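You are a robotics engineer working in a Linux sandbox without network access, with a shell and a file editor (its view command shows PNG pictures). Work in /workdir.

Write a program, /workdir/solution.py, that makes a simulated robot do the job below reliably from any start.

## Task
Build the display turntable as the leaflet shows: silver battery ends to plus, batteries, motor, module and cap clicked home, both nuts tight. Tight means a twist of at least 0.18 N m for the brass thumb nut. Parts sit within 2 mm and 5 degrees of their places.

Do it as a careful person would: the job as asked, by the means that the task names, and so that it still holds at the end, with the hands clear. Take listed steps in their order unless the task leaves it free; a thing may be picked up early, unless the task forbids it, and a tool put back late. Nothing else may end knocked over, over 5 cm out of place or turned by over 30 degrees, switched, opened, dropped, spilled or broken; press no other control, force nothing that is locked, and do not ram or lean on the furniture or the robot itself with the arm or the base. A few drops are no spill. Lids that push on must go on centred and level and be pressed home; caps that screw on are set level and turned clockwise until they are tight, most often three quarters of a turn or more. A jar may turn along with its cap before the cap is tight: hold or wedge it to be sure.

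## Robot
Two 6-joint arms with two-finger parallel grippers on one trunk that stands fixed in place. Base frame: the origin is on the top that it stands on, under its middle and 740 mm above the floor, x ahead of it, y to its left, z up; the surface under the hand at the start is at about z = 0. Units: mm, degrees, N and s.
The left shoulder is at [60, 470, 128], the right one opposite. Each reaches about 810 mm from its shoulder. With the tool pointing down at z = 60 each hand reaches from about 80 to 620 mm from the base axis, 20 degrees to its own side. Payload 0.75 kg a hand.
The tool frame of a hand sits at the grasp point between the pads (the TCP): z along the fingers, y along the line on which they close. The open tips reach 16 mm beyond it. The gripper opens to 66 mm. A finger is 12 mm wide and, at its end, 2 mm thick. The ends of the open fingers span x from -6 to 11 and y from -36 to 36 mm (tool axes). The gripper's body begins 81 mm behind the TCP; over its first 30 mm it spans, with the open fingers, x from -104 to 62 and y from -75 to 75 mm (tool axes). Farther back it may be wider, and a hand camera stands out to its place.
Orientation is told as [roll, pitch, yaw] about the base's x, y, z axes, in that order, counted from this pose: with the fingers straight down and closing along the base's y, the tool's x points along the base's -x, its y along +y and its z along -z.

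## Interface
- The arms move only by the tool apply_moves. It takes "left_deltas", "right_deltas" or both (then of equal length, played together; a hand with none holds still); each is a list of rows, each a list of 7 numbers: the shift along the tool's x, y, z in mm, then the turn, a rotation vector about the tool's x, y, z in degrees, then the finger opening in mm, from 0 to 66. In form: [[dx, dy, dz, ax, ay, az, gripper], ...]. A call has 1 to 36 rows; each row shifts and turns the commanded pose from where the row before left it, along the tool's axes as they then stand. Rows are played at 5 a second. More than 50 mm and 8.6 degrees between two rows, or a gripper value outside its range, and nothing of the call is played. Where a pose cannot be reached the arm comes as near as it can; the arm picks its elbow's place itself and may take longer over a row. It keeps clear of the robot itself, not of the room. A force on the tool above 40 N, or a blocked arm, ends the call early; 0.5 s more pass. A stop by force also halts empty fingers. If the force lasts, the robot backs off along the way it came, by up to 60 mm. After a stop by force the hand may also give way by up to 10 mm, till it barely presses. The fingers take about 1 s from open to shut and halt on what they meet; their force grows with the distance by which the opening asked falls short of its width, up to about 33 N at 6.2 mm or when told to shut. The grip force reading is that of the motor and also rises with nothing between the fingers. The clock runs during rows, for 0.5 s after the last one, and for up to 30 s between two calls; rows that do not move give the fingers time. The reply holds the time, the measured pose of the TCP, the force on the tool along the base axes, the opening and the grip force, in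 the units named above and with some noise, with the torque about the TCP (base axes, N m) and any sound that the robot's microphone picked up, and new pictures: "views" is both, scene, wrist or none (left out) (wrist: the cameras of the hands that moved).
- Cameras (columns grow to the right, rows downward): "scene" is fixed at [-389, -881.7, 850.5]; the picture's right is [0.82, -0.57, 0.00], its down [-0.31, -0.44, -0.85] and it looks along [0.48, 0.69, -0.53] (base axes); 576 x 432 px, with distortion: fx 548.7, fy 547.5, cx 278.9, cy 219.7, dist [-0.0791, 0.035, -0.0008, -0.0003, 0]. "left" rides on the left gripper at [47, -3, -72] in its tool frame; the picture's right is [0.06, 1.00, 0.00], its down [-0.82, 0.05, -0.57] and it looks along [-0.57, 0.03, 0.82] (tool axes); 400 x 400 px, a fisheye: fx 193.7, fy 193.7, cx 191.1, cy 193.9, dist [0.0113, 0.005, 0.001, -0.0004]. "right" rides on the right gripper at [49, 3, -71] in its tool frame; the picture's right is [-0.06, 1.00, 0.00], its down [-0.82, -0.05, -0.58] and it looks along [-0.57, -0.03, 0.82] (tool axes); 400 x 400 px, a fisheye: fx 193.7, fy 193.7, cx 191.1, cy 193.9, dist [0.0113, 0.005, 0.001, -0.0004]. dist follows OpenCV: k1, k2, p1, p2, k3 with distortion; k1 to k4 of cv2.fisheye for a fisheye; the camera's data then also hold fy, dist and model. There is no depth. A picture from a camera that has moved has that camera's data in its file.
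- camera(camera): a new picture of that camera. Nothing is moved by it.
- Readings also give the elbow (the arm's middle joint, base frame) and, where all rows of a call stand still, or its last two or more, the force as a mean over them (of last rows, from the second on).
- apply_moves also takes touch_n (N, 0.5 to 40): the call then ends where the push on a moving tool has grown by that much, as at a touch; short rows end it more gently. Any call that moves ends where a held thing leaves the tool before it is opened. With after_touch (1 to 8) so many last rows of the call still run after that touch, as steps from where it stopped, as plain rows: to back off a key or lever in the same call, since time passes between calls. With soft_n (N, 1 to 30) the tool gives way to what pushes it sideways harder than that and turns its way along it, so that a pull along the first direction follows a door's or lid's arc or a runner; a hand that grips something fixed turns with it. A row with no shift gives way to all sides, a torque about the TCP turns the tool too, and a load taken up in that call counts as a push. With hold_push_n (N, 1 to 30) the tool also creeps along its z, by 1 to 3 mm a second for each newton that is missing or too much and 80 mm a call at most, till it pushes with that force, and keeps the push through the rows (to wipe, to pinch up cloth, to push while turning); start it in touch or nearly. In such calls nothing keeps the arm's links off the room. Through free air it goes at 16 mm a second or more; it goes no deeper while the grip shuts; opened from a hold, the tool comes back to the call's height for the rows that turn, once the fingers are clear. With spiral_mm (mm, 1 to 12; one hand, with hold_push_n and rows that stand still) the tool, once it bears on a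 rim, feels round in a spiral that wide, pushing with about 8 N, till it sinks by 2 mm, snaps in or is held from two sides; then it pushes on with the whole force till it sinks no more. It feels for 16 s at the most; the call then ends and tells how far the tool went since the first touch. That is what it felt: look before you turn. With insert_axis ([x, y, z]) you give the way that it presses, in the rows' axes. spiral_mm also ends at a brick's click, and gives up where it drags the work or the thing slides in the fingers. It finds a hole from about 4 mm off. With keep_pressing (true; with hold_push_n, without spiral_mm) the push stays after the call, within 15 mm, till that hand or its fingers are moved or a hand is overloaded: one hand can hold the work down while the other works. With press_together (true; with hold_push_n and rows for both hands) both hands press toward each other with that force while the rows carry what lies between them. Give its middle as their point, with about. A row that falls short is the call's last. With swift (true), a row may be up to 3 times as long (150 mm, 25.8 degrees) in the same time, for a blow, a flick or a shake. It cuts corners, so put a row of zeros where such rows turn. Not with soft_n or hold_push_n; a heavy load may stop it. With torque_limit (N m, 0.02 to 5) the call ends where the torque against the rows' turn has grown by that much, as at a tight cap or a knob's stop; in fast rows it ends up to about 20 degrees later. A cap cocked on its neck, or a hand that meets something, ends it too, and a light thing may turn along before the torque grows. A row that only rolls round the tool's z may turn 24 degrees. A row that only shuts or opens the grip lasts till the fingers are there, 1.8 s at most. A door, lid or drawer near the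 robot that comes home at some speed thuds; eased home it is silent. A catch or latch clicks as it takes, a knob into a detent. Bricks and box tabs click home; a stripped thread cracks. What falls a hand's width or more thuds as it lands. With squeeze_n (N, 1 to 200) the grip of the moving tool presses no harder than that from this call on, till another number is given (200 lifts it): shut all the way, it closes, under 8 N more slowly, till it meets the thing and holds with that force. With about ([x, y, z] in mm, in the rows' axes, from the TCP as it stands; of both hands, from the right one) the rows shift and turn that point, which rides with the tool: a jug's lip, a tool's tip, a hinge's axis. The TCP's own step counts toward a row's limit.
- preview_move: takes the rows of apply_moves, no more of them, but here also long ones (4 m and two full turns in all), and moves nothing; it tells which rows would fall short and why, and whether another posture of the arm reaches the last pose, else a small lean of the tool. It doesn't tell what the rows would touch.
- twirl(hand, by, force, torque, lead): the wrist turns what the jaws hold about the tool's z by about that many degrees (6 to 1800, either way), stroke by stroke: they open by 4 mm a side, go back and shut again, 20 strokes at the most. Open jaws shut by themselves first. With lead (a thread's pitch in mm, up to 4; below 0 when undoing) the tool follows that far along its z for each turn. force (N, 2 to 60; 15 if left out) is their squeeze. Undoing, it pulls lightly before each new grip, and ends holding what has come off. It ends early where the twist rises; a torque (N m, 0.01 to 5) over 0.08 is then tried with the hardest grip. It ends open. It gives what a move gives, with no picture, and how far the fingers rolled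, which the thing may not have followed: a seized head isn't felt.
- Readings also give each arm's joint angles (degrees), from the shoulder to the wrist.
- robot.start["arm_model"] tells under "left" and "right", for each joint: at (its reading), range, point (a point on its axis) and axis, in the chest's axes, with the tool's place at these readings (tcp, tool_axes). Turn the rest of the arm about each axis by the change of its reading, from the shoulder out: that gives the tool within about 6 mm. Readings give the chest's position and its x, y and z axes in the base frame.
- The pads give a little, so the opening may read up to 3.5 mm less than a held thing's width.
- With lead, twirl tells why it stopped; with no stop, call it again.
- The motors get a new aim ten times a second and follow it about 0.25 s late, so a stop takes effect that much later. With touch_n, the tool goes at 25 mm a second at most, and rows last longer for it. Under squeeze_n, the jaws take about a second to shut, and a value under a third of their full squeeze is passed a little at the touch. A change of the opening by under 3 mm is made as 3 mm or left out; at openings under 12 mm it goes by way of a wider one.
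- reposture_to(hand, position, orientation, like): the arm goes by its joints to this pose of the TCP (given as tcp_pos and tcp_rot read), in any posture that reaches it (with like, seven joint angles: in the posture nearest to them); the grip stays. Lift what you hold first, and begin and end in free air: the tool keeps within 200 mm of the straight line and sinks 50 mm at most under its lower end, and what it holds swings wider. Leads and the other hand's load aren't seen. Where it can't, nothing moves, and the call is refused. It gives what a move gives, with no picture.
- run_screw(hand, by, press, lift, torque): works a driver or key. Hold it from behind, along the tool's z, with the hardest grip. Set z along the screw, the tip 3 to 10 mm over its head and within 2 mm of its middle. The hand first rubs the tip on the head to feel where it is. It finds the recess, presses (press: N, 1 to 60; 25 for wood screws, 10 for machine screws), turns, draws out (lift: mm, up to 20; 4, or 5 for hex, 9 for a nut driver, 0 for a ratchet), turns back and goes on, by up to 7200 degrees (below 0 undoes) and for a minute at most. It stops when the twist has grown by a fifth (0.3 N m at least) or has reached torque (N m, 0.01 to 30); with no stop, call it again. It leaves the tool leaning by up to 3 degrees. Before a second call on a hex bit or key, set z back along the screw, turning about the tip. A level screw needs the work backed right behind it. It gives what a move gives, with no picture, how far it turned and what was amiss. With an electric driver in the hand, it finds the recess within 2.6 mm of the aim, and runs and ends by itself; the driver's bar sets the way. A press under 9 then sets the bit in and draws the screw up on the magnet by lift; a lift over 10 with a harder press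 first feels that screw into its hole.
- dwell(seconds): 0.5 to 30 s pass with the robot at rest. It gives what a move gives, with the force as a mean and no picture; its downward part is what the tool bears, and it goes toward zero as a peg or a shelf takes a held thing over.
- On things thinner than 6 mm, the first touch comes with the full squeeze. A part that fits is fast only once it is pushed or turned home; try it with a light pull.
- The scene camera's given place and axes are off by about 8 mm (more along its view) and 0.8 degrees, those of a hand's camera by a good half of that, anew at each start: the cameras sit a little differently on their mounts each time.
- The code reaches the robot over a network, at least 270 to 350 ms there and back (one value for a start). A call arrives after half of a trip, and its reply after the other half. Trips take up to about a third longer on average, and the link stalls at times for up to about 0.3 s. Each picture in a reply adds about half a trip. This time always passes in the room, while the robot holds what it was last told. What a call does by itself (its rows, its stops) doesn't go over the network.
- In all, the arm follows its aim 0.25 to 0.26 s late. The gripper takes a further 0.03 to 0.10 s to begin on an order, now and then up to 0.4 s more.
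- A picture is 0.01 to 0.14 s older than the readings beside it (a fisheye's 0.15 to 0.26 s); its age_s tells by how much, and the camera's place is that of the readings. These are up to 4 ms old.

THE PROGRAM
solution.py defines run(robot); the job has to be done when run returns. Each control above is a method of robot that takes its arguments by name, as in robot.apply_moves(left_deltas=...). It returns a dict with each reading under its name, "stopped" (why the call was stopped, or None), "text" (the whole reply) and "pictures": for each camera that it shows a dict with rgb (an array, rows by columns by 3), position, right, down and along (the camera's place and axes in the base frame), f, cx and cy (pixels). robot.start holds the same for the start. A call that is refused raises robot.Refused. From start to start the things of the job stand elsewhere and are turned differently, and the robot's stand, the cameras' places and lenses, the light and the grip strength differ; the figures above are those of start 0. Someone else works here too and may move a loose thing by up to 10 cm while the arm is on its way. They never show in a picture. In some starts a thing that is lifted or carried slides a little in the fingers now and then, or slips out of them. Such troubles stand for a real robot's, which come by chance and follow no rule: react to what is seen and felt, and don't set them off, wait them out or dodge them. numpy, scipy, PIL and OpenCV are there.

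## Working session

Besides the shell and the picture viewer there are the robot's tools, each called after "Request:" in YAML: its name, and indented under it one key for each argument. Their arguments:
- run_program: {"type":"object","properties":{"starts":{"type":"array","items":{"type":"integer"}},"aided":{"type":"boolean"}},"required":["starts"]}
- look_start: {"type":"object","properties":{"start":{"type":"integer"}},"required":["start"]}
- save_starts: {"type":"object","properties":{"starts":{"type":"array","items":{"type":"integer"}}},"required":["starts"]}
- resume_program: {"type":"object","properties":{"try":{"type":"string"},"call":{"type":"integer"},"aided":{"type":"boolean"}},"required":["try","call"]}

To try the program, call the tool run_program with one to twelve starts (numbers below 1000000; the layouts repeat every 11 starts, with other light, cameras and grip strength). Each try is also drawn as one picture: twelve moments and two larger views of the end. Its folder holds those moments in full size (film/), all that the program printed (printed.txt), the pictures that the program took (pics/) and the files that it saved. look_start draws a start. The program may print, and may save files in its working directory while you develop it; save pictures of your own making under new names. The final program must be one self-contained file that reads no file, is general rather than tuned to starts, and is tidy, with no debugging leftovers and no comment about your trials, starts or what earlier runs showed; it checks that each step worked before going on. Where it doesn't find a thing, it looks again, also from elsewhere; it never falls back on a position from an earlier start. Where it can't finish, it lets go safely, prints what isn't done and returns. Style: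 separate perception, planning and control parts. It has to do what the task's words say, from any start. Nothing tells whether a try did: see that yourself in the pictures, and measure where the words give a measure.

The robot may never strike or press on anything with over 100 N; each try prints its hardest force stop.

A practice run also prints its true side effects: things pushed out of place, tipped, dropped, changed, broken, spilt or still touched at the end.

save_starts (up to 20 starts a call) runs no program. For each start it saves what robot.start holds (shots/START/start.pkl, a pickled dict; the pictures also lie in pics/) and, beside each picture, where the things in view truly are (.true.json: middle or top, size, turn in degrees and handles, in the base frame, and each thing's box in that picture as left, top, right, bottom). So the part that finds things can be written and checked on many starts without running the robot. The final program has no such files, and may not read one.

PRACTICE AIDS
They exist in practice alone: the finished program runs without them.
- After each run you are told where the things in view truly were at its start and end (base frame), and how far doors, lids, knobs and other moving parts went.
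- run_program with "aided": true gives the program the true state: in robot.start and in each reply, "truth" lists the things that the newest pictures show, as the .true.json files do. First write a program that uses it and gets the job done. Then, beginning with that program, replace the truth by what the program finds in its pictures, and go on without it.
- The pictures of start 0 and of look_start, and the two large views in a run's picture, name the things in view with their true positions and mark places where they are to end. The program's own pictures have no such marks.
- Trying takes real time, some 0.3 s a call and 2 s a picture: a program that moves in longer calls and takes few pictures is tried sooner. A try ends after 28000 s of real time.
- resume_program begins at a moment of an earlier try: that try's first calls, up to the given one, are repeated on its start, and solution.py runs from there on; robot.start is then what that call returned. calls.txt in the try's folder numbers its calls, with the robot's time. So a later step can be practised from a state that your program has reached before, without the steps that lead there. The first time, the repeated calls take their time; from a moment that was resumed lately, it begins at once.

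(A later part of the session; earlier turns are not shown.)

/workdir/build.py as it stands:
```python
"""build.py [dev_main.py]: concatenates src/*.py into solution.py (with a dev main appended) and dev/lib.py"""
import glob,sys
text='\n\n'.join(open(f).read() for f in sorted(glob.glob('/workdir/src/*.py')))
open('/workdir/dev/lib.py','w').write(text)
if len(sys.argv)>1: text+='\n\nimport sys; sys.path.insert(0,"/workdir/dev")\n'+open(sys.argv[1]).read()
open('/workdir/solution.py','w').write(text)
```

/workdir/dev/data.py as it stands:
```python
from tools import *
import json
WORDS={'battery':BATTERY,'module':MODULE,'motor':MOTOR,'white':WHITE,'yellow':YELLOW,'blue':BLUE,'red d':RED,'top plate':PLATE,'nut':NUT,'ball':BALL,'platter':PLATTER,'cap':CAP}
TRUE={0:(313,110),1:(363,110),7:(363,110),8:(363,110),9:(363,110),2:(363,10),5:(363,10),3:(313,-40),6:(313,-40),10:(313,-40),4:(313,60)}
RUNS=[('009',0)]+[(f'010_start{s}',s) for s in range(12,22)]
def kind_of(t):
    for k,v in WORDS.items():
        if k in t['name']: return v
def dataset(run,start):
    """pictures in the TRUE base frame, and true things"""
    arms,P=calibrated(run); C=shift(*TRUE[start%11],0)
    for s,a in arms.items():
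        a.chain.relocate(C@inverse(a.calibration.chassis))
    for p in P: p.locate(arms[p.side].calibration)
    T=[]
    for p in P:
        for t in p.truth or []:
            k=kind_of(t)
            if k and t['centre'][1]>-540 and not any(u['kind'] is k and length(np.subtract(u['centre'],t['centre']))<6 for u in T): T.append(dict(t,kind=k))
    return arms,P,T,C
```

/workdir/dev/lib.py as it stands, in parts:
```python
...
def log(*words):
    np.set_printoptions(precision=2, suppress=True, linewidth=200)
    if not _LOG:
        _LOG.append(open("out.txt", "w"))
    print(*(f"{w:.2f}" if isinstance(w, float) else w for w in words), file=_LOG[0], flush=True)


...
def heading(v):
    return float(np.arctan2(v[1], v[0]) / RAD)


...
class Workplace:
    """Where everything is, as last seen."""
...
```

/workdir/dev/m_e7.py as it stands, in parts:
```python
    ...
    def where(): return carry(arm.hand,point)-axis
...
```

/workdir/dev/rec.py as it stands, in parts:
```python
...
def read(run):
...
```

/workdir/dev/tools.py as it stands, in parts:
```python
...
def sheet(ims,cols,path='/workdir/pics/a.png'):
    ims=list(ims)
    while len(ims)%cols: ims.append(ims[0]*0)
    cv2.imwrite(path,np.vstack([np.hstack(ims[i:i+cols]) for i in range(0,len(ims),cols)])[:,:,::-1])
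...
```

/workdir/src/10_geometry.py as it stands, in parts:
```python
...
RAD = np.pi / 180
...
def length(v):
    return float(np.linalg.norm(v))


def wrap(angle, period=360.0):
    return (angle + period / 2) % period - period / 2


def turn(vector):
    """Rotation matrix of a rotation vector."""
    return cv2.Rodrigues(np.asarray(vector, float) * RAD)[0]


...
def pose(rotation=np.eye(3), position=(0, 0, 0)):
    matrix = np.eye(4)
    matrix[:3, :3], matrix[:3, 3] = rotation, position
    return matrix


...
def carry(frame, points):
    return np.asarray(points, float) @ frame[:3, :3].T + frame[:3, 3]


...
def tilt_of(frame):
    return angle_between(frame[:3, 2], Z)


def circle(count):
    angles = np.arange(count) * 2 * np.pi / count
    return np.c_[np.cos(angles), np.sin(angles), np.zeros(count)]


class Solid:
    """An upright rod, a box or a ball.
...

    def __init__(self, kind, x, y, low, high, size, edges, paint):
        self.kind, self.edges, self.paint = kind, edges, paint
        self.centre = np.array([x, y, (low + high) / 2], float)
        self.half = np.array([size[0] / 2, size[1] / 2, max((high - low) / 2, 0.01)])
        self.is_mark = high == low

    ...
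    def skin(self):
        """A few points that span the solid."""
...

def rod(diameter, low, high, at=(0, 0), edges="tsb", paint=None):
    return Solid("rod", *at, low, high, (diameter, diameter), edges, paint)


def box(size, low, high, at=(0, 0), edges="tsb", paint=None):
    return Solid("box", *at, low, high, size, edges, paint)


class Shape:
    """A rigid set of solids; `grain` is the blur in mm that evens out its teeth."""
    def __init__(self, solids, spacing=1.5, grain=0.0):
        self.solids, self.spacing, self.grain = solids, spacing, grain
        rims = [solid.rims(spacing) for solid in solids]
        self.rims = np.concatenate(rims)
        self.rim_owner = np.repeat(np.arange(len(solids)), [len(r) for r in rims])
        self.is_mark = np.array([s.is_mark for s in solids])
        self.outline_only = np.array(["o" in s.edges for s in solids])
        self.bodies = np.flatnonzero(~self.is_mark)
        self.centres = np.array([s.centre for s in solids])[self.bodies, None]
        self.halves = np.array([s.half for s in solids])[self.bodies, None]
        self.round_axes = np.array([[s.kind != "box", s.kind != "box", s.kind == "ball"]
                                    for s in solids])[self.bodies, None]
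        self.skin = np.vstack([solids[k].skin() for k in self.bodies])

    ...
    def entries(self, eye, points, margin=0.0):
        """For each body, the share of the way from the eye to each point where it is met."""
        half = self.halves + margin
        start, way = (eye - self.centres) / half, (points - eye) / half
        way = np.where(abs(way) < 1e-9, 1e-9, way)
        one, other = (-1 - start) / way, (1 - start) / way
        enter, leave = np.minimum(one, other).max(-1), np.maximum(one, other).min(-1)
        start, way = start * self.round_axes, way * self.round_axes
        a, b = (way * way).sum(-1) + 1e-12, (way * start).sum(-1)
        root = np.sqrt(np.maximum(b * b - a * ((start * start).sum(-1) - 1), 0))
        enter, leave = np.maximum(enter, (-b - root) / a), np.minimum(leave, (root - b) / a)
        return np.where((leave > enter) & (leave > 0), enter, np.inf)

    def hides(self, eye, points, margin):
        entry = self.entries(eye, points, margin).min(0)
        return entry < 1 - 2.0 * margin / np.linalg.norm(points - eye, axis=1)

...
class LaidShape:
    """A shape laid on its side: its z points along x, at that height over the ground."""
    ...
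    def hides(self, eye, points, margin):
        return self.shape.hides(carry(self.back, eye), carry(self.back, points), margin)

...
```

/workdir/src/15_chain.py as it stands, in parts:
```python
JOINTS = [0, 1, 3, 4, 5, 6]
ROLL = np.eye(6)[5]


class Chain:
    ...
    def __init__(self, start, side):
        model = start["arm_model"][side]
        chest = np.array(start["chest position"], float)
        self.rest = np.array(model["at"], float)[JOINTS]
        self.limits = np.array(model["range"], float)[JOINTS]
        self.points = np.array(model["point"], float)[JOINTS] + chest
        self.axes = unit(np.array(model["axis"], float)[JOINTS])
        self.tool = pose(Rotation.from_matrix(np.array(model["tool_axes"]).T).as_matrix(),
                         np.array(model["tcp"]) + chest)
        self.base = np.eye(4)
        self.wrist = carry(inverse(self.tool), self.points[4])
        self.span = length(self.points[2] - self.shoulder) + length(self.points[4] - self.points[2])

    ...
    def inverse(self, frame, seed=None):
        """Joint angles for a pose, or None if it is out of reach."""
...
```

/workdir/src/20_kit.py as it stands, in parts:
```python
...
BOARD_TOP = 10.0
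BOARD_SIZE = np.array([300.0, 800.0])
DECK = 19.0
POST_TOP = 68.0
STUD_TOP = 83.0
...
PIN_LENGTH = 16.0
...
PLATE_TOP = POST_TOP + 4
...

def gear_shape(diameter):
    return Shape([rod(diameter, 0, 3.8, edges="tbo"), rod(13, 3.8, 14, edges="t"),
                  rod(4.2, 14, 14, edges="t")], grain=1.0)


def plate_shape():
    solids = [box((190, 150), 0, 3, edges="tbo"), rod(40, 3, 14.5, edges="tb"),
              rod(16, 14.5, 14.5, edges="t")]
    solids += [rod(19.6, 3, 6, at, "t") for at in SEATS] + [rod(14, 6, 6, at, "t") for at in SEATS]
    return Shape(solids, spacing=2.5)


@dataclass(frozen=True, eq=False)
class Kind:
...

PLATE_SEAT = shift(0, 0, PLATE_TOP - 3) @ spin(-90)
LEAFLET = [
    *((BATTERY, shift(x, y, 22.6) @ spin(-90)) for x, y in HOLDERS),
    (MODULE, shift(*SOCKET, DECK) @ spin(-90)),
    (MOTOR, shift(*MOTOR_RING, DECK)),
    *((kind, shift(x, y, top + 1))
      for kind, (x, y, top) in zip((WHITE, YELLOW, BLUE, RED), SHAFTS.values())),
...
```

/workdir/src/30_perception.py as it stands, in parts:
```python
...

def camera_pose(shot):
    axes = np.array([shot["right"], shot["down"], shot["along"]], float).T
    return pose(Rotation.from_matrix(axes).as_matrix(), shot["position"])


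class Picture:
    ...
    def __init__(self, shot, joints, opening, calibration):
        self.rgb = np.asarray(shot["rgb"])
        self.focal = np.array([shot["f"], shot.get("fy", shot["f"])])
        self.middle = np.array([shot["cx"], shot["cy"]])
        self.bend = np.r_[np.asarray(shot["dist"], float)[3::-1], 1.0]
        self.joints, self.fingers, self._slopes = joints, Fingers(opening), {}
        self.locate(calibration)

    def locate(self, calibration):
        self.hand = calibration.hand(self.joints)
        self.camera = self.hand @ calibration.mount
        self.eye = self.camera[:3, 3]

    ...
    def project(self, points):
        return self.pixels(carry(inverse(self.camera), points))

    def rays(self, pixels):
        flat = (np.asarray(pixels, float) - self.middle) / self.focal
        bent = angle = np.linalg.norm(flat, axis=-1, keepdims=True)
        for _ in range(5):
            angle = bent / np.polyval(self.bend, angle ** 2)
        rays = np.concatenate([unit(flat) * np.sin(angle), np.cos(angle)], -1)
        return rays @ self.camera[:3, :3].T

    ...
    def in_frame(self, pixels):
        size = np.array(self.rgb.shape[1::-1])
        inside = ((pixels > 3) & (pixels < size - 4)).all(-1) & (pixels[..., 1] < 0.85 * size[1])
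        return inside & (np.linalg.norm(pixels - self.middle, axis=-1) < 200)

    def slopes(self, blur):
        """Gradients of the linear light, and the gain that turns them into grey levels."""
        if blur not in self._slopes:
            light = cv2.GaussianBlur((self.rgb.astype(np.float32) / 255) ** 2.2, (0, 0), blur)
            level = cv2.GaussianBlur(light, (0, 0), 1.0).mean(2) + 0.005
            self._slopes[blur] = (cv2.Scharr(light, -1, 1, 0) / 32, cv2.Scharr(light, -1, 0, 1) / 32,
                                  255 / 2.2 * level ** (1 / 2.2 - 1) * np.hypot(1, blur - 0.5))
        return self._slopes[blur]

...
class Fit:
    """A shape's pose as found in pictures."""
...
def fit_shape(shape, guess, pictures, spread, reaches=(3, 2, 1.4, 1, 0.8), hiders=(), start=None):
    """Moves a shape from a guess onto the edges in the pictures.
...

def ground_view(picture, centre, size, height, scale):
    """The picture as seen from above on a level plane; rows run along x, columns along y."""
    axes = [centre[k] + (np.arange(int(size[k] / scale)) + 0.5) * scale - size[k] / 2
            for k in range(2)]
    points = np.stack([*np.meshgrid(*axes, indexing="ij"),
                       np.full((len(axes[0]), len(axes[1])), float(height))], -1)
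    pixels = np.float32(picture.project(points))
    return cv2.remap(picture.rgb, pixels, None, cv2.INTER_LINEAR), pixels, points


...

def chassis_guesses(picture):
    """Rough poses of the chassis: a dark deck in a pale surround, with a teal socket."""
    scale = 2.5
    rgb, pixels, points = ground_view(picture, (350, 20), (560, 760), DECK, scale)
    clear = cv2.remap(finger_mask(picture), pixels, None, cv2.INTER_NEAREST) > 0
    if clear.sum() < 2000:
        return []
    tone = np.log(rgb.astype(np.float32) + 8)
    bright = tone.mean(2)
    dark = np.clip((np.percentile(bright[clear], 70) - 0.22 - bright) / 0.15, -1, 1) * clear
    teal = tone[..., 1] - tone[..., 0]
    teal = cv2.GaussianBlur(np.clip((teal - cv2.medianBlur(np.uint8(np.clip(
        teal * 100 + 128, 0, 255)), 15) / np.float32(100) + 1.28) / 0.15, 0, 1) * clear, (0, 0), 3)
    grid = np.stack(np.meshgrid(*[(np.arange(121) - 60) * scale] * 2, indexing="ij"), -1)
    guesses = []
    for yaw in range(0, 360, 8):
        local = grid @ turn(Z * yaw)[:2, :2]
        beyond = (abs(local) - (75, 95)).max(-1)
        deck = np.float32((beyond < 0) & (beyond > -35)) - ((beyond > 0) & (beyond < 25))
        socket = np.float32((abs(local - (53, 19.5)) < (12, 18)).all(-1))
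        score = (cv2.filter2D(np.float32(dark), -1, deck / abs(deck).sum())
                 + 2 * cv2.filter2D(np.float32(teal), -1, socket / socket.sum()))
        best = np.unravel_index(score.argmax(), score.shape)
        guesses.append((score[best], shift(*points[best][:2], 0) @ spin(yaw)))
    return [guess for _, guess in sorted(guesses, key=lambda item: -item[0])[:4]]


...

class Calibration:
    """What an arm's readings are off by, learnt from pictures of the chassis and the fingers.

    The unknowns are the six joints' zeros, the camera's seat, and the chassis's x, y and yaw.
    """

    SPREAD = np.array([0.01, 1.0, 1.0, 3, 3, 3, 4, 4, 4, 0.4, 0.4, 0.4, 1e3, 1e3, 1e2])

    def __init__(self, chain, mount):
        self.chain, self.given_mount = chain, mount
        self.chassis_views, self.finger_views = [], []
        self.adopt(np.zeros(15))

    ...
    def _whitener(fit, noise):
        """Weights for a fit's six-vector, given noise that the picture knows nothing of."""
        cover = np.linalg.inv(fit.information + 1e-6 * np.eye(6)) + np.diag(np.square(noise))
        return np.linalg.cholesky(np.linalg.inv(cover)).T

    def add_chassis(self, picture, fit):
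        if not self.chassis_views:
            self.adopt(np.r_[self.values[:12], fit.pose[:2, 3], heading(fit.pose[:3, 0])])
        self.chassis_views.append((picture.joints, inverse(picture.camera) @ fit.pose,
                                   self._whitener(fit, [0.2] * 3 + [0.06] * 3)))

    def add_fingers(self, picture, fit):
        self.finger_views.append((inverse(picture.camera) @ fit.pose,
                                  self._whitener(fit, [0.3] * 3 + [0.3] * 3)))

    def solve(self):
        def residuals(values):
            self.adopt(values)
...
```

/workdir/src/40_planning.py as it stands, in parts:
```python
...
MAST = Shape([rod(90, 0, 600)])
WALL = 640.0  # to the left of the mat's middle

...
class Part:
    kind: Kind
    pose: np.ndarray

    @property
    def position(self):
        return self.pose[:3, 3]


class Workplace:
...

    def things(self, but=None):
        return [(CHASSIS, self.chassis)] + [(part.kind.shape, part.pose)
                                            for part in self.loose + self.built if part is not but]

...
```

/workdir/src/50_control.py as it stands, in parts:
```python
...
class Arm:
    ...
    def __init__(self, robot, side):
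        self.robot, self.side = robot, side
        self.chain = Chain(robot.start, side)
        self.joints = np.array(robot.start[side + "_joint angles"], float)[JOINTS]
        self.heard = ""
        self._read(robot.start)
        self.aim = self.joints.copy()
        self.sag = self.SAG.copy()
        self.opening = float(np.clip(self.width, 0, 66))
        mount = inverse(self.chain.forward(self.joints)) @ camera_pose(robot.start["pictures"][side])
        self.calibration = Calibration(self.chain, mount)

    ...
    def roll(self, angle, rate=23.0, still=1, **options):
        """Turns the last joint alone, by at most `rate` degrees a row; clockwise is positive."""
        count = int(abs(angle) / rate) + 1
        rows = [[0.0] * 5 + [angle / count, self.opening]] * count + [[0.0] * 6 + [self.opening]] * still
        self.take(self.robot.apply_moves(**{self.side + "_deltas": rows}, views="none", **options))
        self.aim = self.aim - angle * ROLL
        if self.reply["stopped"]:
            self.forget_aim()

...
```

```bash
cd /workdir && python - <<'EOF'
def sub(path,a,b,n=1):
    s=open(path).read(); assert a in s,(path,a); open(path,'w').write(s.replace(a,b,n))
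g='src/10_geometry.py'
sub(g,"""    def __init__(self, kind, x, y, low, high, size, edges, paint):
        self.kind, self.edges, self.paint = kind, edges, paint""","""    def __init__(self, kind, x, y, low, high, size, edges, clear=False):
        self.kind, self.edges, self.clear = kind, edges, clear""")
sub(g,"""def rod(diameter, low, high, at=(0, 0), edges="tsb", paint=None):
    return Solid("rod", *at, low, high, (diameter, diameter), edges, paint)""","""def rod(diameter, low, high, at=(0, 0), edges="tsb"):
    return Solid("rod", *at, low, high, (diameter, diameter), edges)""")
sub(g,"""edges="tsb", paint=None):
    return Solid("box", *at, low, high, size, edges, paint)""","""edges="tsb", clear=False):
    return Solid("box", *at, low, high, size, edges, clear)""")
sub(g,"        self.skin = np.vstack([solids[k]","        self.opaque = np.array([not s.clear for s in solids])[self.bodies, None]\n        self.skin = np.vstack([solids[k]")
sub(g,"np.where((leave > enter) & (leave > 0), enter, np.inf)","np.where((leave > enter) & (leave > 0) & self.opaque, enter, np.inf)")
sub(g,"def wrap(","""def ramp(values, none, full):
    return np.clip((values - none) / (full - none), 0, 1)


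def wrap(""")
k='src/20_kit.py'
s=open(k).read()
i=s.index("@dataclass(frozen=True"); j=s.index("PLATE_SEAT = ")
s=s[:i]+'''def ring(radius, height):
    return radius * circle(8) + height * Z


@dataclass(frozen=True, eq=False)
class Kind:
    """A kind of part. Its frame stands at the middle of its underside."""
    name: str
    shape: Shape
    spots: dict           # points of it by their paint; it is searched for by the first paint
    patch: float          # radius of the patch of that paint
    width: float          # between the jaws
    tips: float           # height of the fingertips when it is gripped
    guide: float          # height over its seat at which it meets what it goes on
    clicks: bool = False
    symmetry: int = 24    # in so many turns it fits its seat
    grip_turns: int = 24  # in so many turns it can be gripped

    @property
    def is_round(self):
        return self.symmetry > 1


def gear(paint, diameter, name):
    shape = Shape([rod(diameter, 0, 3.8, edges="tbo"), rod(13, 3.8, 14, edges="t"),
                   rod(4.2, 14, 14, edges="t")], grain=1.0)
    return Kind(name, shape, {paint: ring(16, 3.8)}, 24, 13, 5.5, PIN_LENGTH)


BATTERY = Kind(
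    "battery", LaidShape(Shape([rod(14, -24.3, 8.8), rod(14, 8.8, 24.4, edges="ts")]), 7),
    {"green": [(-18, 0, 7), (-8, 0, 7), (2, 0, 7)], "pale": [(15, 0, 7), (19, 0, 7)]},
    10, 14, 3.6, 8, clicks=True, symmetry=1, grip_turns=2)
MODULE = Kind(
    "module", Shape([box((31.7, 17.7), 0, 14.6), rod(9.9, 14.6, 17.5, (8, 0), "t")]),
    {"teal": [(x, y, 12) for x in (-10, -3) for y in (-4, 4)], "pale": [(8, 0, 17.5)]},
    13, 18, 4.5, 7, clicks=True, symmetry=1, grip_turns=2)
MOTOR = Kind(
    "motor", Shape([rod(24.6, 0, 18), rod(14.2, 18, 25, edges="t")]),
    {"yellow": ring(3.5, 25), "pale": ring(10, 18)}, 7, 25, 8, 7, clicks=True)
WHITE = gear("pale", 47.8, "white gear")
YELLOW = gear("yellow", 47.5, "yellow gear")
BLUE = gear("blue", 49.35, "blue gear")
RED = Kind(
    "red gear", Shape([rod(56.6, 0, 3.6, edges="tbo"), rod(13.6, 3.6, 31, edges="ts"),
                       box((8.8, 8.8), 31, 48.7, edges="ts"), rod(4.2, 48.7, 58, edges="ts")], grain=0.5),
    {"red": ring(19, 3.6)}, 28, 14, 15, PIN_LENGTH)
PLATE = Kind(
    "top plate", plate_shape(), {"black": ring(14, 14.5)}, 20, 40, 4.5, STUD_TOP - POST_TOP, symmetry=1)
NUT = Kind(
    "nut", Shape([rod(25.5, 4.2, 13), rod(6.6, 13, 13, edges="t"), rod(14, 0, 4.2, edges="")]),
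    {"yellow": ring(8, 13)}, 13, 26, 4.0, STUD_TOP - PLATE_TOP)
BALL = Kind(
    "ball", Shape([Solid("ball", 0, 0, 1.75, 12.25, (10.5, 10.5), "")]),
    {"pale": ring(2, 7)}, 5.5, 14, 3.8, 4)
PLATTER = Kind(
    "platter", Shape([rod(139.7, 0, 5, edges="tbo"), rod(131.8, 5, 5, edges="t"),
                      rod(119.6, 5, 5, edges="t"), rod(34.3, 5, 16.5, edges="t"),
                      box((10.1, 10.1), 16.5, 16.5, edges="t")], spacing=2.0),
    {"black": ring(42, 5), "pale": ring(63, 5)}, 60, 34, 6.5, 18, symmetry=4)
CAP = Kind("cap", Shape([rod(21, 0, 13.5)]), {"pale": ring(5, 13.5)}, 11, 22, 4.0, 10, clicks=True)

'''+s[j:]
i=s.index("def gear_shape"); j=s.index("def plate_shape")
s=s[:i]+s[j:]
s=s.replace('box((190, 150), 0, 3, edges="tbo")','box((190, 150), 0, 3, edges="tbo", clear=True)')
open(k,'w').write(s)
c='src/15_chain.py'
sub(c,"ROLL = np.eye(6)[5]\n","")
sub(c,"        self.base = np.eye(4)\n","        self.base = np.eye(4)\n        self.clockwise = np.eye(6)[5] * np.sign(self.axes[5] @ self.tool[:3, 2])\n")
sub('src/50_control.py',"self.aim = self.aim - angle * ROLL","self.aim = self.aim + angle * self.chain.clockwise")
sub('src/50_control.py',"self.aim = self.joints.copy()\n\n    def look","self.aim = self.joints + self.sag\n\n    def look")
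p='src/30_perception.py'
sub(p,"        self.locate(calibration)\n\n","        self.calibration = calibration\n        self.locate(calibration)\n\n")
sub(p,"    def slopes(self, blur):",'''    @cached_property
    def clear(self):
        """One where the picture shows the scene, and not the fingers or the lens's rim."""
        grid = np.stack(np.meshgrid(np.arange(1, 400, 4), np.arange(1, 400, 4)), -1) + 0.5
        far = self.eye + 500 * self.rays(grid.reshape(-1, 2))
        back = inverse(self.hand)
        hidden = self.fingers.hides(carry(back, self.eye), carry(back, far), 4.0)
        clear = self.in_frame(grid) & ~hidden.reshape(grid.shape[:2])
        return cv2.resize(np.uint8(clear), self.rgb.shape[1::-1], interpolation=cv2.INTER_NEAREST)

    def plan(self, centre, size, height, scale):
        """A grid on a level plane, with rows along x, and its pixels."""
        axes = [centre[k] + (np.arange(int(size[k] / scale)) + 0.5) * scale - size[k] / 2
                for k in range(2)]
        points = np.stack([*np.meshgrid(*axes, indexing="ij"),
                           np.full((len(axes[0]), len(axes[1])), float(height))], -1)
        return points, np.float32(self.project(points))

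    def paint(self, name, pixels):
        """How much these pixels, given in rows, look like a paint: from 0 to 1."""
        rgb = cv2.remap(self.rgb, np.float32(pixels), None, cv2.INTER_LINEAR).astype(np.float32)
        tone = np.log(rgb + 4) - np.float32(self.calibration.mat_tone)
        hue = (tone[..., 0] - tone[..., 1]) + 1j * (tone[..., 2] - tone[..., 1])
        if name in HUES:
            full, least = HUES[name]
            share = (hue - GREY) / (full - GREY)
            return ramp(share.real, least, least + 0.15) * ramp(abs(np.angle(share)), 0.52, 0.32)
        share = hue / WOOD
        grey = ramp(share.real, 0.07, 0.18) * ramp(share.real, 0.8, 0.5) * ramp(abs(share.imag), 0.3, 0.18)
        if name == "black":
            return grey * ramp(tone.mean(-1), 0.0, -0.3)
        return np.maximum(grey * ramp(tone.mean(-1), -1.0, -0.65), ramp(rgb.min(-1), 215, 240))

    def shows(self, pixels):
        return cv2.remap(self.clear, np.float32(pixels), None, cv2.INTER_NEAREST) > 0

    def slopes(self, blur):''')
s=open(p).read()
i=s.index("def ground_view"); j=s.index("def chassis_guesses")
s=s[:i]+s[j:]
s=s.replace("""    rgb, pixels, points = ground_view(picture, (350, 20), (560, 760), DECK, scale)
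    clear = cv2.remap(finger_mask(picture), pixels, None, cv2.INTER_NEAREST) > 0
""","""    points, pixels = picture.plan((350, 20), (560, 760), DECK, scale)
    rgb, clear = cv2.remap(picture.rgb, pixels, None, cv2.INTER_LINEAR), picture.shows(pixels)
""")
s=s.replace("\n\ndef camera_pose",'''
# Hues as log(red / green) + i log(blue / green), counted from the mat's; with the least
# share of its full hue at which a paint is taken for itself.
GREY, WOOD = 0.09 - 0.09j, 0.29 - 0.42j
HUES = {"green": (-0.43 - 0.44j, 0.25), "teal": (-0.7 - 0.04j, 0.22), "blue": (-0.29 + 0.44j, 0.3),
        "red": (1.0 - 0.18j, 0.3), "yellow": (0.3 - 1.1j, 0.55)}


def camera_pose''',1)
s=s.replace("        self.chassis_views, self.finger_views = [], []\n","        self.chassis_views, self.finger_views, self.mat_samples = [], [], []\n        self.mat_tone = None\n")
s=s.replace("""                                   self._whitener(fit, [0.2] * 3 + [0.06] * 3)))
""","""                                   self._whitener(fit, [0.2] * 3 + [0.06] * 3)))
        grid = itertools.product(np.linspace(-140, 140, 29), np.linspace(-300, 300, 61), [BOARD_TOP])
        around = [point for point in grid if abs(point[0]) > 90 or abs(point[1]) > 110]
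        pixels = np.float32(picture.project(carry(fit.pose, around))[None])
        colours = cv2.remap(picture.rgb, pixels, None, cv2.INTER_LINEAR)[picture.shows(pixels)]
        self.mat_samples.append(np.log(colours + 4.0))
        self.mat_tone = commonest_tone(np.vstack(self.mat_samples))
""")
s=s.replace("class Calibration:",'''def commonest_tone(tones):
    hues = tones - tones.mean(1, keepdims=True)
    usual = np.median(hues, 0)
    for spread in (0.1, 0.05, 0.03, 0.03):
        weights = np.exp(-0.5 * np.square((hues - usual) / spread).sum(1)) + 1e-12
        usual = weights @ hues / weights.sum()
    return weights @ tones / weights.sum()


class Calibration:''')
open(p,'w').write(s)
EOF
cat > src/45_finding.py <<'EOF'
@dataclass
class Blob:
    """A patch of paint in a picture."""
    picture: Picture
    point: np.ndarray
    strength: float

    def at_height(self, height):
        eye = self.picture.eye
        return eye + (self.point - eye) * (height - eye[2]) / (self.point[2] - eye[2])


def find_blobs(picture, kind, height=16.0):
    """Patches of the paint and the size that a kind of part has."""
    above = picture.eye[2] - height
    scale = max(above / 170, kind.patch / 9)
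    points, pixels = picture.plan(picture.eye, [2.6 * above] * 2, height, scale)
    paint = picture.paint(next(iter(kind.spots)), pixels) * picture.shows(pixels)
    radius = kind.patch / scale
    inner = cv2.GaussianBlur(np.float32(paint), (0, 0), 0.5 * radius)
    around = [cv2.warpAffine(inner, np.c_[np.eye(2), 1.8 * radius * way[:2]], inner.shape[::-1])
              for way in circle(8)]
    strength = inner - np.max([a + b for a, b in zip(around[:4], around[4:])], 0) / 2
    peaks = (inner == cv2.dilate(inner, np.ones((2 * int(radius) + 1,) * 2))) & (strength > 0.13)
    return [Blob(picture, point, float(value)) for point, value in zip(points[peaks], strength[peaks])]


def likeness(kind, frame, picture):
    """How well the picture shows a kind's paints where they would be: from 0 to 1."""
    shares = []
    for paint, points in kind.spots.items():
        pixels = picture.project(carry(frame, points))[None]
        shown = picture.shows(pixels)
        shares.append(picture.paint(paint, pixels)[shown].mean() if shown.any() else 0.5)
    return float(np.mean(shares))


def rest_poses(workplace, kind, blob, tumbled):
    """Poses in which a part may lie if that blob is its patch, each with how unsure it is.

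    A part stands upright, leans on the mat's edge or, if it has tumbled, lies on its side.
    """
    patch = np.mean(next(iter(kind.spots.values())), 0)
    yaws = [0] if kind.is_round else range(0, 360, 24)
    loose_yaw = 0.01 if kind.symmetry == 24 else 12

    def resting(rotation, floor):
        lowest = (kind.shape.skin @ rotation[2]).min() if rotation[2, 2] < 1 else 0
        return pose(rotation, blob.at_height(floor - lowest + rotation[2] @ patch) - rotation @ patch)

    local = carry(inverse(workplace.mat), blob.point)[:2]
    beyond = abs(local) - BOARD_SIZE / 2
    reach = np.linalg.norm(kind.shape.skin[:, :2], axis=1).max()
    floors = [floor for floor, sign in ((BOARD_TOP, 1), (0.0, -1)) if sign * beyond.max() < 14]
    if tumbled:
        return [(resting(turn(Z * yaw) @ turn(Y * 90), floor), (4, 4, 4, 10, 1, 0.01))
                for floor in floors for yaw in range(0, 360, 30)]
    poses = [(resting(turn(Z * yaw), floor), (4, 4, 0.7, 0.01 if kind is BATTERY else 0.3, 0.3, loose_yaw))
             for floor in floors for yaw in yaws]
    for axis in (0, 1):
        if -10 < beyond[axis] < reach + 10 and beyond[1 - axis] < reach and kind is not BALL:
            hinge = np.cross(Z, workplace.mat[:3, axis] * np.sign(local[axis]))
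            steepest = min(np.arcsin(min(BOARD_TOP / (0.85 * reach), 1)) / RAD, 52)
            for tilt in np.arange(steepest, 0.4 * steepest, -13):
                poses += [(resting(turn(hinge * tilt) @ turn(Z * yaw), 0.0),
                           (4, 4, 2, 0.01 if kind is BATTERY else 7, 7, loose_yaw)) for yaw in yaws]
    return poses


def recognise(workplace, kind, blob, pictures, tumbled=False):
    """The pose of a part of that kind which best explains a blob, and its score."""
    poses = rest_poses(workplace, kind, blob, tumbled)
    looks = [likeness(kind, guess, blob.picture) for guess, _ in poses]
    pixel = length(blob.point - blob.picture.eye) / blob.picture.focal[0]
    reaches = np.clip(np.array([4, 3, 2, 1.4, 1, 0.8]) * np.clip(kind.patch / 12 / pixel, 0.4, 1.6), 0.8, 7)
    best = 0.0, None
    for (guess, spread), look in zip(poses, looks):
        if look > max(looks) - 0.3:
            fit = fit_shape(kind.shape, guess, pictures, spread, reaches)
            score = fit.score * (0.5 + 0.5 * likeness(kind, fit.pose, blob.picture))
            score *= 1 if tilt_of(guess) < 1 else 0.93
            best = max(best, (score, fit.pose), key=lambda item: item[0])
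    return best
EOF
cat >> dev/tools.py <<'EOF'
def ground_view(p,centre,size,height,scale):
    pts,px=p.plan(centre,size,height,scale); return cv2.remap(p.rgb,px,None,cv2.INTER_LINEAR),px,pts
def finger_mask(p): return p.clear
EOF
python - <<'EOF'
s=open('/workdir/dev/data.py').read()
s=s.replace("    T=[]\n","""    for s,a in arms.items():
        c=a.calibration
        for p in P:
            if p.side==s and p.tag=='calib': c.chassis_views=[0]; c.add_chassis(p,Fit(C,1,np.eye(6),1))
    T=[]
""")
open('/workdir/dev/data.py','w').write(s)
EOF
python build.py; cd dev; cat > t33.py <<'EOF'
from data import *
import collections,sys
R=collections.defaultdict(list);J=collections.defaultdict(list);t0=time.time()
for run,s in RUNS[1:]:
    arms,P,T,C=dataset(run,s); w=Workplace(C)
    S=[p for p in P if p.tag=='survey']
    for k in WORDS.values():
        B=[b for p in S for b in find_blobs(p,k)]
        for t in T:
            if t['kind'] is not k: continue
            c=np.array(t['centre'],float)
            near=[b for b in B if length((b.at_height(c[2])-c)[:2])<max(14,k.patch)]
            vis=[p for p in S if p.shows(p.project(c)[None,None])[0,0] and abs((c-p.eye)[:2]).max()<1.2*(p.eye[2]-16)]
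            R[k.name].append((len(vis),len(near),max([b.strength for b in near],default=0),s))
        J[k.name].append(len(B))
print(time.time()-t0)
for n,v in R.items(): print(n,'blobs/start',np.mean(J[n]),' '.join(f'{b}/{a}:{c:.2f}'+(f'(s{s})' if c<0.25 else '') for a,b,c,s in v))
EOF
python t33.py
```

```text
32.2198383808136
battery blobs/start 7.8 3/4:0.83 3/3:0.59 2/2:0.60 2/3:0.59 3/3:0.58 3/2:0.59 3/3:0.56 3/3:0.51 3/3:0.58 2/2:0.51 3/3:0.81 3/3:0.55 2/2:0.56 3/3:0.56 4/4:0.69 2/2:0.63 2/2:0.53 3/2:0.69 4/4:0.56 7/6:0.77
module blobs/start 11.8 4/4:0.77 3/3:0.77 6/4:0.75 2/2:0.75 3/3:0.75 4/3:0.76 6/5:0.75 3/3:0.71 2/2:0.65 3/3:0.75
motor blobs/start 19.6 1/2:0.81 3/3:0.82 3/4:0.83 2/3:0.69 2/5:0.83 3/5:0.84 1/2:0.84 2/3:0.83 2/3:0.69 3/3:0.83
white gear blobs/start 82.6 4/2:0.76 4/4:0.83 1/1:0.44 6/6:0.81 5/5:0.73 1/1:0.51 3/2:0.69 3/2:0.82 4/4:0.79 2/2:0.80
yellow gear blobs/start 14.5 3/5:0.81 5/4:0.82 4/4:0.81 3/3:0.83 4/4:0.80 3/3:0.81 2/4:0.82 5/4:0.81 4/4:0.82 5/4:0.83
blue gear blobs/start 7.3 5/4:0.87 3/3:0.85 2/2:0.84 3/3:0.83 4/3:0.84 2/2:0.84 4/4:0.84 4/2:0.87 5/4:0.84 3/2:0.87
red gear blobs/start 7.1 4/4:0.80 3/2:0.80 1/2:0.78 2/2:0.81 4/2:0.82 2/3:0.81 2/4:0.81 3/4:0.82 3/2:0.82 3/2:0.82
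top plate blobs/start 73.4 5/4:0.78 5/4:0.78 2/4:0.70 5/5:0.70 4/4:0.80 4/4:0.70 0/4:0.00(s18) 0/3:0.00(s19) 4/4:0.75 0/4:0.00(s21)
nut blobs/start 18.0 4/4:0.79 4/3:0.78 5/5:0.74 3/3:0.74 4/4:0.79 3/3:0.80 3/3:0.81 4/4:0.80 2/3:0.80 3/4:0.82 4/4:0.80 3/4:0.79 1/3:0.80 5/4:0.78 3/3:0.82 3/3:0.81 2/2:0.79 3/3:0.74 4/4:0.81 3/3:0.80
ball blobs/start 240.1 5/5:0.66 3/3:0.83 3/3:0.83 3/3:0.81 4/4:0.81 0/0:0.00(s13) 5/5:0.84 5/4:0.85 6/6:0.81 2/2:0.72 5/5:0.42 3/3:0.71 5/4:0.79 3/3:0.81 2/2:0.82 3/3:0.70 3/2:0.66 5/4:0.65 4/3:0.85 3/2:0.54 4/4:0.81 2/2:0.74 1/1:0.67 3/3:0.61 5/5:0.80 5/5:0.68 4/4:0.82 6/4:0.83 3/3:0.81 5/4:0.82
platter blobs/start 30.6 6/4:0.78 6/6:0.75 5/3:0.81 4/3:0.81 3/2:0.86 6/5:0.78 6/3:0.82 5/4:0.57 7/3:0.79 6/3:0.86
cap blobs/start 152.0 3/3:0.81 3/2:0.66 3/3:0.83 5/3:0.77 2/2:0.68 3/2:0.71 5/3:0.77 4/4:0.83 4/3:0.72 4/3:0.79
```

```bash
cd /workdir/dev && cat > t34.py <<'EOF'
from data import *
ims=[]
for run,s in (RUNS[7],RUNS[8],RUNS[10]):
    arms,P,T,C=dataset(run,s); w=Workplace(C)
    t=[t for t in T if t['kind'] is PLATE][0]; c=np.array(t['centre'],float); print(t)
    vis=[p for p in P if p.tag=='survey' and p.shows(p.project(c)[None,None])[0,0]]
    vis.sort(key=lambda p:length(p.eye-c))
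    for p in vis[:2]:
        pts,px=p.plan(c,(300,300),16,1); ims+=[cv2.remap(p.rgb,px,None,1),np.repeat(np.uint8(255*p.paint('black',px))[...,None],3,2)]
        print([(b.point.round(),round(b.strength,2)) for b in find_blobs(p,PLATE) if length(b.point-c)<60])
sheet(ims,4)
EOF
python t34.py
```

```text
{'name': 'clear top plate', 'centre': [493.0, 419.0, 18.0], 'size': [190.0, 150.0, 15.0], 'yaw': -173.0, 'tilt': 0, 'foot_top_z': [10.0, 25.0], 'kind': Kind(name='top plate', shape=<lib.Shape object at 0x7fa1b2a17350>, spots={'black': array([[ 14. ,   0. ,  14.5],
       [  9.9,   9.9,  14.5],
       [  0. ,  14. ,  14.5],
       [ -9.9,   9.9,  14.5],
       [-14. ,   0. ,  14.5],
       [ -9.9,  -9.9,  14.5],
       [ -0. , -14. ,  14.5],
       [  9.9,  -9.9,  14.5]])}, patch=20, width=40, tips=4.5, guide=15.0, clicks=False, symmetry=1, grip_turns=24)}
[(array([444., 441.,  16.]), 0.14), (array([524., 372.,  16.]), 0.44)]
[(array([444., 440.,  16.]), 0.17), (array([533., 376.,  16.]), 0.22)]
{'name': 'clear top plate', 'centre': [496.0, 440.0, 18.0], 'size': [190.0, 150.0, 15.0], 'yaw': 3.0, 'tilt': 0, 'foot_top_z': [10.0, 25.0], 'kind': Kind(name='top plate', shape=<lib.Shape object at 0x7fa1b2a17350>, spots={'black': array([[ 14. ,   0. ,  14.5],
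       [  9.9,   9.9,  14.5],
       [  0. ,  14. ,  14.5],
       [ -9.9,   9.9,  14.5],
       [-14. ,   0. ,  14.5],
       [ -9.9,  -9.9,  14.5],
       [ -0. , -14. ,  14.5],
       [  9.9,  -9.9,  14.5]])}, patch=20, width=40, tips=4.5, guide=15.0, clicks=False, symmetry=1, grip_turns=24)}
[]
[(array([453., 414.,  16.]), 0.13)]
{'name': 'clear top plate', 'centre': [360.0, 353.0, 18.0], 'size': [190.0, 150.0, 15.0], 'yaw': 95.0, 'tilt': 0, 'foot_top_z': [10.0, 25.0], 'kind': Kind(name='top plate', shape=<lib.Shape object at 0x7fa1b2a17350>, spots={'black': array([[ 14. ,   0. ,  14.5],
       [  9.9,   9.9,  14.5],
       [  0. ,  14. ,  14.5],
       [ -9.9,   9.9,  14.5],
       [-14. ,   0. ,  14.5],
       [ -9.9,  -9.9,  14.5],
       [ -0. , -14. ,  14.5],
       [  9.9,  -9.9,  14.5]])}, patch=20, width=40, tips=4.5, guide=15.0, clicks=False, symmetry=1, grip_turns=24)}
[]
[]
```

View /workdir/pics/a.png

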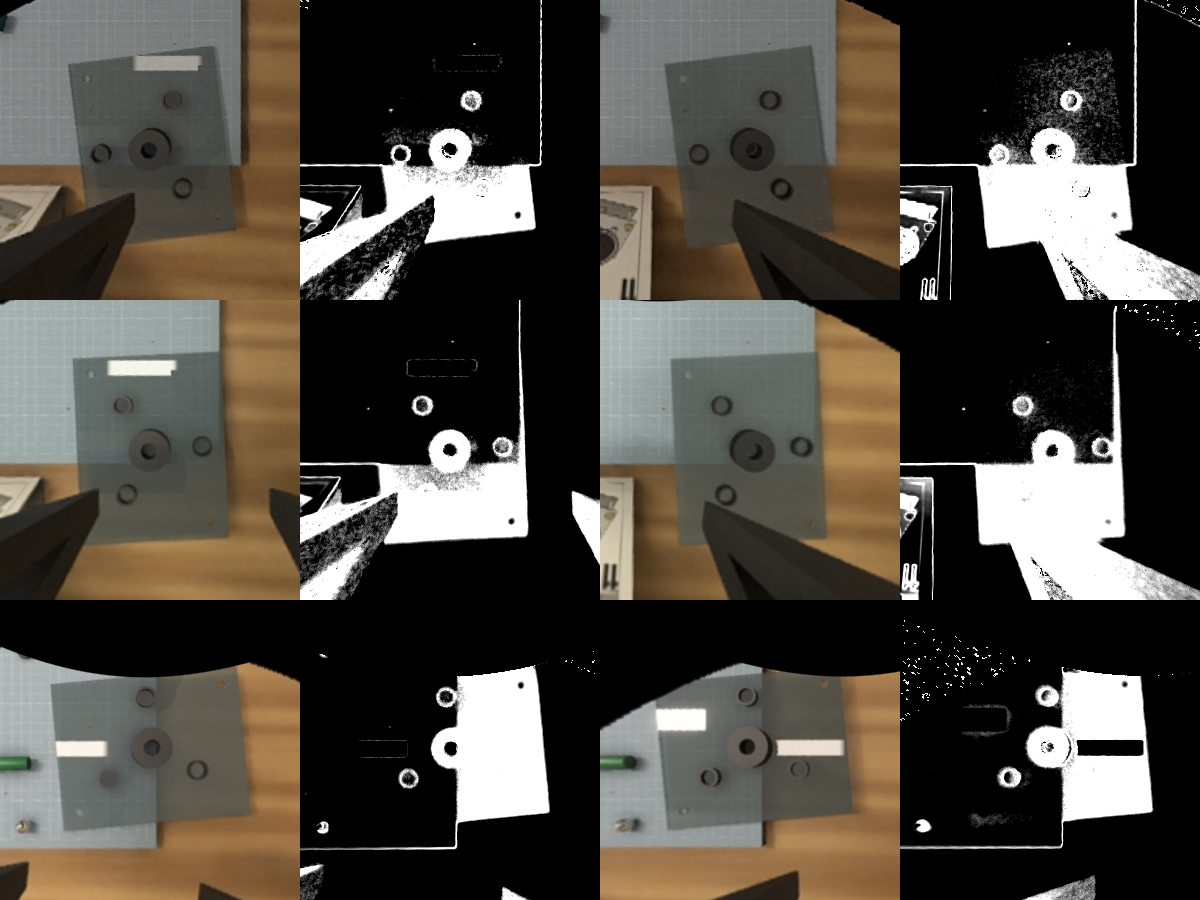

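```bash
cd /workdir && python - <<'EOF'
def sub(path,a,b,n=1):
    s=open(path).read(); assert a in s,(path,a); open(path,'w').write(s.replace(a,b,n))
sub('src/30_perception.py',"return grey * ramp(tone.mean(-1), 0.0, -0.3)","return grey * ramp(tone.mean(-1), 0.0, -0.3) * ramp(share.imag, -0.03, 0.05)")
open('src/45_finding.py','a').write('''

def take_stock(workplace, pictures, wanted):
    """Finds loose parts in pictures; `wanted` tells how many of each kind. Returns those found."""
    found = []
    for kind in sorted(wanted, key=SEARCH_ORDER.index):
        blobs = [blob for picture in pictures for blob in find_blobs(picture, kind)]
        blobs = [blob for blob in blobs if workplace.could_lie_at(blob.point)]
        blobs.sort(key=lambda blob: -blob.strength / length(blob.point - blob.picture.eye))
        tried, sightings = [], []
        for blob in blobs:
            known = workplace.things() + [(part.kind.shape, part.pose) for part in found]
            again = sum(length(blob.point - point) < kind.patch + 6 for point in tried)
            if again < 2 and len(tried) < 6 * wanted[kind] + 4 and not blob.shows_any(known):
                tried.append(blob.point)
                sightings.append(recognise(workplace, kind, blob, [blob.picture]))
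                if sightings[-1][0] < kind.sure and kind is CAP:
                    sightings.append(recognise(workplace, kind, blob, [blob.picture], tumbled=True))
        chosen = []
        for score, frame in sorted(sightings, key=lambda sighting: -sighting[0]):
            if all(length(frame[:3, 3] - part.position) > kind.width for part in chosen):
                chosen.append(Part(kind, frame, score))
        log(kind.name, [(part.position.round().tolist(), round(part.score, 2)) for part in chosen])
        found += [part for part in chosen[:wanted[kind]] if part.score > 0.6 * kind.sure]
    return found
''')
sub('src/45_finding.py',"(self.point[2] - eye[2])\n","""(self.point[2] - eye[2])

    def shows_any(self, things):
        \"\"\"Whether the line of sight to the blob meets one of these things.\"\"\"
        ends = np.array([self.picture.eye, self.at_height(-10.0)])
        for shape, frame in things:
            eye, end = carry(inverse(frame), ends)
            if shape.hides(eye, end[None], 1.5)[0]:
                return True
        return False
""")
sub('src/45_finding.py',"@dataclass\nclass Blob","SEARCH_ORDER = [PLATTER, RED, YELLOW, BLUE, PLATE, WHITE, BATTERY, MODULE, MOTOR, NUT, CAP, BALL]\n\n\n@dataclass\nclass Blob")
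sub('src/20_kit.py',"    clicks: bool = False\n","    sure: float = 0.55    # a sighting with this score is beyond doubt\n    clicks: bool = False\n")
p='src/40_planning.py'
sub(p,"    pose: np.ndarray\n\n    @property","    pose: np.ndarray\n    score: float = 1.0\n\n    @property")
sub(p,"    def things(self","""    def could_lie_at(self, point):
        \"\"\"Whether a point is on the open bench, off the leaflet and the robot's own feet.\"\"\"
        x, y, _ = carry(inverse(self.mat), point)
        on_bench = 40 < point[0] and x < 330 and -560 < y < WALL - 15
        on_leaflet = x > 172 and abs(y) < 222
        return on_bench and not on_leaflet and all(length(point[:2] - at) > radius for at, radius in FEET)

    def things(self""")
sub(p,"WALL = 640.0","FEET = [((0, 0), 55), ((60, 470), 105), ((60, -470), 105)]\nWALL = 640.0")
EOF
python build.py; cd dev; cat > t35.py <<'EOF'
from data import *
import collections,sys
LOG=[]
lib.log=lambda *a:LOG.append(a)
want=collections.Counter(k for k,_ in LEAFLET)
good=collections.defaultdict(list);bad=collections.defaultdict(list)
for run,s in RUNS[int(sys.argv[1])::2]:
    arms,P,T,C=dataset(run,s); w=Workplace(C); LOG.clear()
    S=[p for p in P if p.tag=='survey']; t0=time.time()
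    F=take_stock(w,S,want); out=[]
    for t in T:
        c=np.array(t['centre'],float); k=t['kind']
        m=[f for f in F if f.kind is k and length((f.position-c)[:2])<16]
        if not m: out.append(f'MISS {k.name} {c} tilt {t["tilt"]}'); continue
        f=m[0]; mid=carry(f.pose,(k.shape.skin.max(0)+k.shape.skin.min(0))/2)
        dy=wrap(heading(f.pose[:3,0])-t['yaw']) if not k.is_round else 0
        if length(mid-c)>5 or abs(tilt_of(f.pose)-t['tilt'])>6 or abs(dy)>6: out.append(f'{k.name} off {(mid-c).round()} tilt {tilt_of(f.pose):.0f}/{t["tilt"]} yaw {dy:.0f}')
    for n,L in LOG:
        for pos,sc in L:
            ok=any(t['kind'].name==n and length(np.subtract(pos,t['centre'])[:2])<16 for t in T)
            (good if ok else bad)[n].append(sc)
    print(s,f'{time.time()-t0:.0f}s',out,'FALSE',[(f.kind.name,f.position.round().tolist(),round(f.score,2)) for f in F if not any(t['kind'] is f.kind and length((f.position-t['centre'])[:2])<16 for t in T)],flush=True)
for n in good: print(n,sorted(good[n])[:6],'bad',sorted(bad[n])[::-1][:5])
EOF
(OMP_NUM_THREADS=1 python t35.py 0 > a.out & OMP_NUM_THREADS=1 python t35.py 1 > b.out; wait); cat a.out b.out
```

```text
0 17s ['MISS yellow gear [210. -42.  17.] tilt 0', 'MISS blue gear [ 283. -176.   17.] tilt 0', 'MISS red gear [ 288. -263.   39.] tilt 0', 'MISS ball [262. 229.  17.] tilt 0', 'MISS ball [180.  25.  17.] tilt 0', 'MISS platter [ 468. -258.   18.] tilt 8', 'MISS battery [209. 522.   7.] tilt 0', 'MISS cap [ 476. -141.   11.] tilt 90'] FALSE [('platter', [515.0, -229.0, 3.0], 0.71), ('red gear', [339.0, -268.0, 10.0], 0.62), ('yellow gear', [221.0, -64.0, 10.0], 0.71), ('blue gear', [316.0, -182.0, 10.0], 0.7), ('battery', [190.0, 512.0, 10.0], 0.61), ('cap', [227.0, 510.0, 10.0], 0.55), ('ball', [504.0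, -109.0, 0.0], 0.62), ('ball', [179.0, -3.0, 10.0], 0.58)]
13 14s ['battery off [-3. -1. -0.] tilt 0/30 yaw 1', 'MISS cap [ 501. -401.   11.] tilt 36', 'MISS ball [ 66. 220.   7.] tilt 81'] FALSE [('cap', [375.0, 304.0, 20.0], 0.56), ('ball', [499.0, -409.0, 0.0], 0.33)]
15 12s ['yellow gear off [ -7.   9. -10.] tilt 0/0 yaw 0', 'blue gear off [-6.  1. -0.] tilt 0/0 yaw 0', 'red gear off [-7. -4.  0.] tilt 0/0 yaw 0', 'platter off [-4. -2. -3.] tilt 0/0 yaw 0', 'battery off [-1.  3.  0.] tilt 0/172 yaw -1'] FALSE []
17 10s ['ball off [  5.  -7. -10.] tilt 0/0 yaw 0', 'ball off [ 0.  1. 10.] tilt 0/0 yaw 0', 'MISS battery [209. 267.  17.] tilt 0', 'cap off [ -1.  -3. -10.] tilt 0/0 yaw 0'] FALSE [('battery', [225.0, 266.0, 10.0], 0.58)]
19 15s ['blue gear off [  4.  -2. -10.] tilt 0/0 yaw 0', 'ball off [ 0. -1. -0.] tilt 0/87 yaw 0', 'battery off [-0. -0. -0.] tilt 0/59 yaw 1', 'module off [ -0.  -2. -10.] tilt 0/0 yaw -1'] FALSE []
21 15s ['MISS battery [211. 161.  17.] tilt 0', 'nut off [  0.   1. -10.] tilt 0/0 yaw 0'] FALSE [('battery', [372.0, 222.0, 10.0], 0.64)]
platter [0.63, 0.78, 0.78, 0.78, 0.81, 0.81] bad [0.71, 0.33, 0.22, 0.16, 0.15]
yellow gear [0.67, 0.7, 0.76, 0.77, 0.77, 0.78] bad [0.71, 0.39, 0.35, 0.35, 0.29]
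top plate [0.7, 0.7, 0.71, 0.72, 0.72, 0.73] bad [0.28, 0.24, 0.23, 0.22, 0.22]
white gear [0.63, 0.69, 0.7, 0.78, 0.78, 0.79] bad [0.53, 0.51, 0.5, 0.3, 0.27]
battery [0.49, 0.51, 0.57, 0.57, 0.64, 0.64] bad [0.64, 0.61, 0.58, 0.51, 0.22]
module [0.51, 0.61, 0.63, 0.65, 0.68, 0.69] bad [0.5]
motor [0.59, 0.6, 0.65, 0.67, 0.68, 0.71] bad [0.45, 0.45, 0.43, 0.43, 0.41]
nut [0.55, 0.58, 0.69, 0.72, 0.73, 0.74] bad [0.72, 0.27, 0.1]
cap [0.39, 0.45, 0.73, 0.74, 0.77, 0.78] bad [0.62, 0.57, 0.56, 0.55, 0.54]
ball [0.34, 0.42, 0.47, 0.48, 0.5, 0.5] bad [0.62, 0.58, 0.5, 0.49, 0.45]
red gear [0.67, 0.68, 0.72, 0.82, 0.83] bad [0.62]
blue gear [0.75, 0.75, 0.76, 0.77, 0.77] bad [0.7, 0.17]
12 15s ['yellow gear off [ 1.  4. -9.] tilt 0/0 yaw 0', 'battery off [ 4.  1. 10.] tilt 0/0 yaw -1'] FALSE []
14 15s ['red gear off [ 1. -9. -6.] tilt 20/19 yaw 0', 'battery off [6. 2. 0.] tilt 0/0 yaw 1'] FALSE []
16 13s ['battery off [-0. -0. -0.] tilt 0/47 yaw -0'] FALSE []
18 14s ['white gear off [ 1. -0.  3.] tilt 27/20 yaw 0', 'blue gear off [-6.  0.  0.] tilt 0/0 yaw 0', 'red gear off [-7. -4. -0.] tilt 0/0 yaw 0', 'battery off [-1.  1. -0.] tilt 0/29 yaw -0', 'cap off [-5. -2. -1.] tilt 0/0 yaw 0'] FALSE []
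20 15s ['white gear off [ 6.  1. -0.] tilt 0/0 yaw 0', 'ball off [ 3.  1. 10.] tilt 0/0 yaw 0', 'cap off [ 6.  1. -0.] tilt 0/0 yaw 0'] FALSE []
platter [0.77, 0.78, 0.8, 0.8, 0.81] bad [0.28, 0.18, 0.18, 0.14, 0.12]
red gear [0.56, 0.61, 0.63, 0.68, 0.79] bad []
yellow gear [0.69, 0.71, 0.72, 0.75, 0.78, 0.79] bad [0.35, 0.34, 0.25, 0.24, 0.23]
blue gear [0.73, 0.74, 0.75, 0.75, 0.77] bad []
top plate [0.67, 0.68, 0.71, 0.72, 0.74] bad [0.25, 0.25, 0.21, 0.2, 0.19]
white gear [0.47, 0.67, 0.69, 0.7, 0.77] bad [0.53, 0.32, 0.32, 0.31, 0.3]
battery [0.52, 0.6, 0.6, 0.61, 0.61, 0.61] bad [0.22]
module [0.59, 0.59, 0.6, 0.63, 0.66] bad []
motor [0.55, 0.59, 0.6, 0.63, 0.65] bad [0.47, 0.45, 0.45, 0.44, 0.43]
nut [0.56, 0.67, 0.69, 0.7, 0.75, 0.76] bad []
cap [0.55, 0.57, 0.67, 0.7, 0.76] bad [0.53, 0.51, 0.49, 0.47, 0.44]
ball [0.41, 0.47, 0.48, 0.49, 0.5, 0.5] bad [0.42, 0.4, 0.39, 0.34, 0.33]
```

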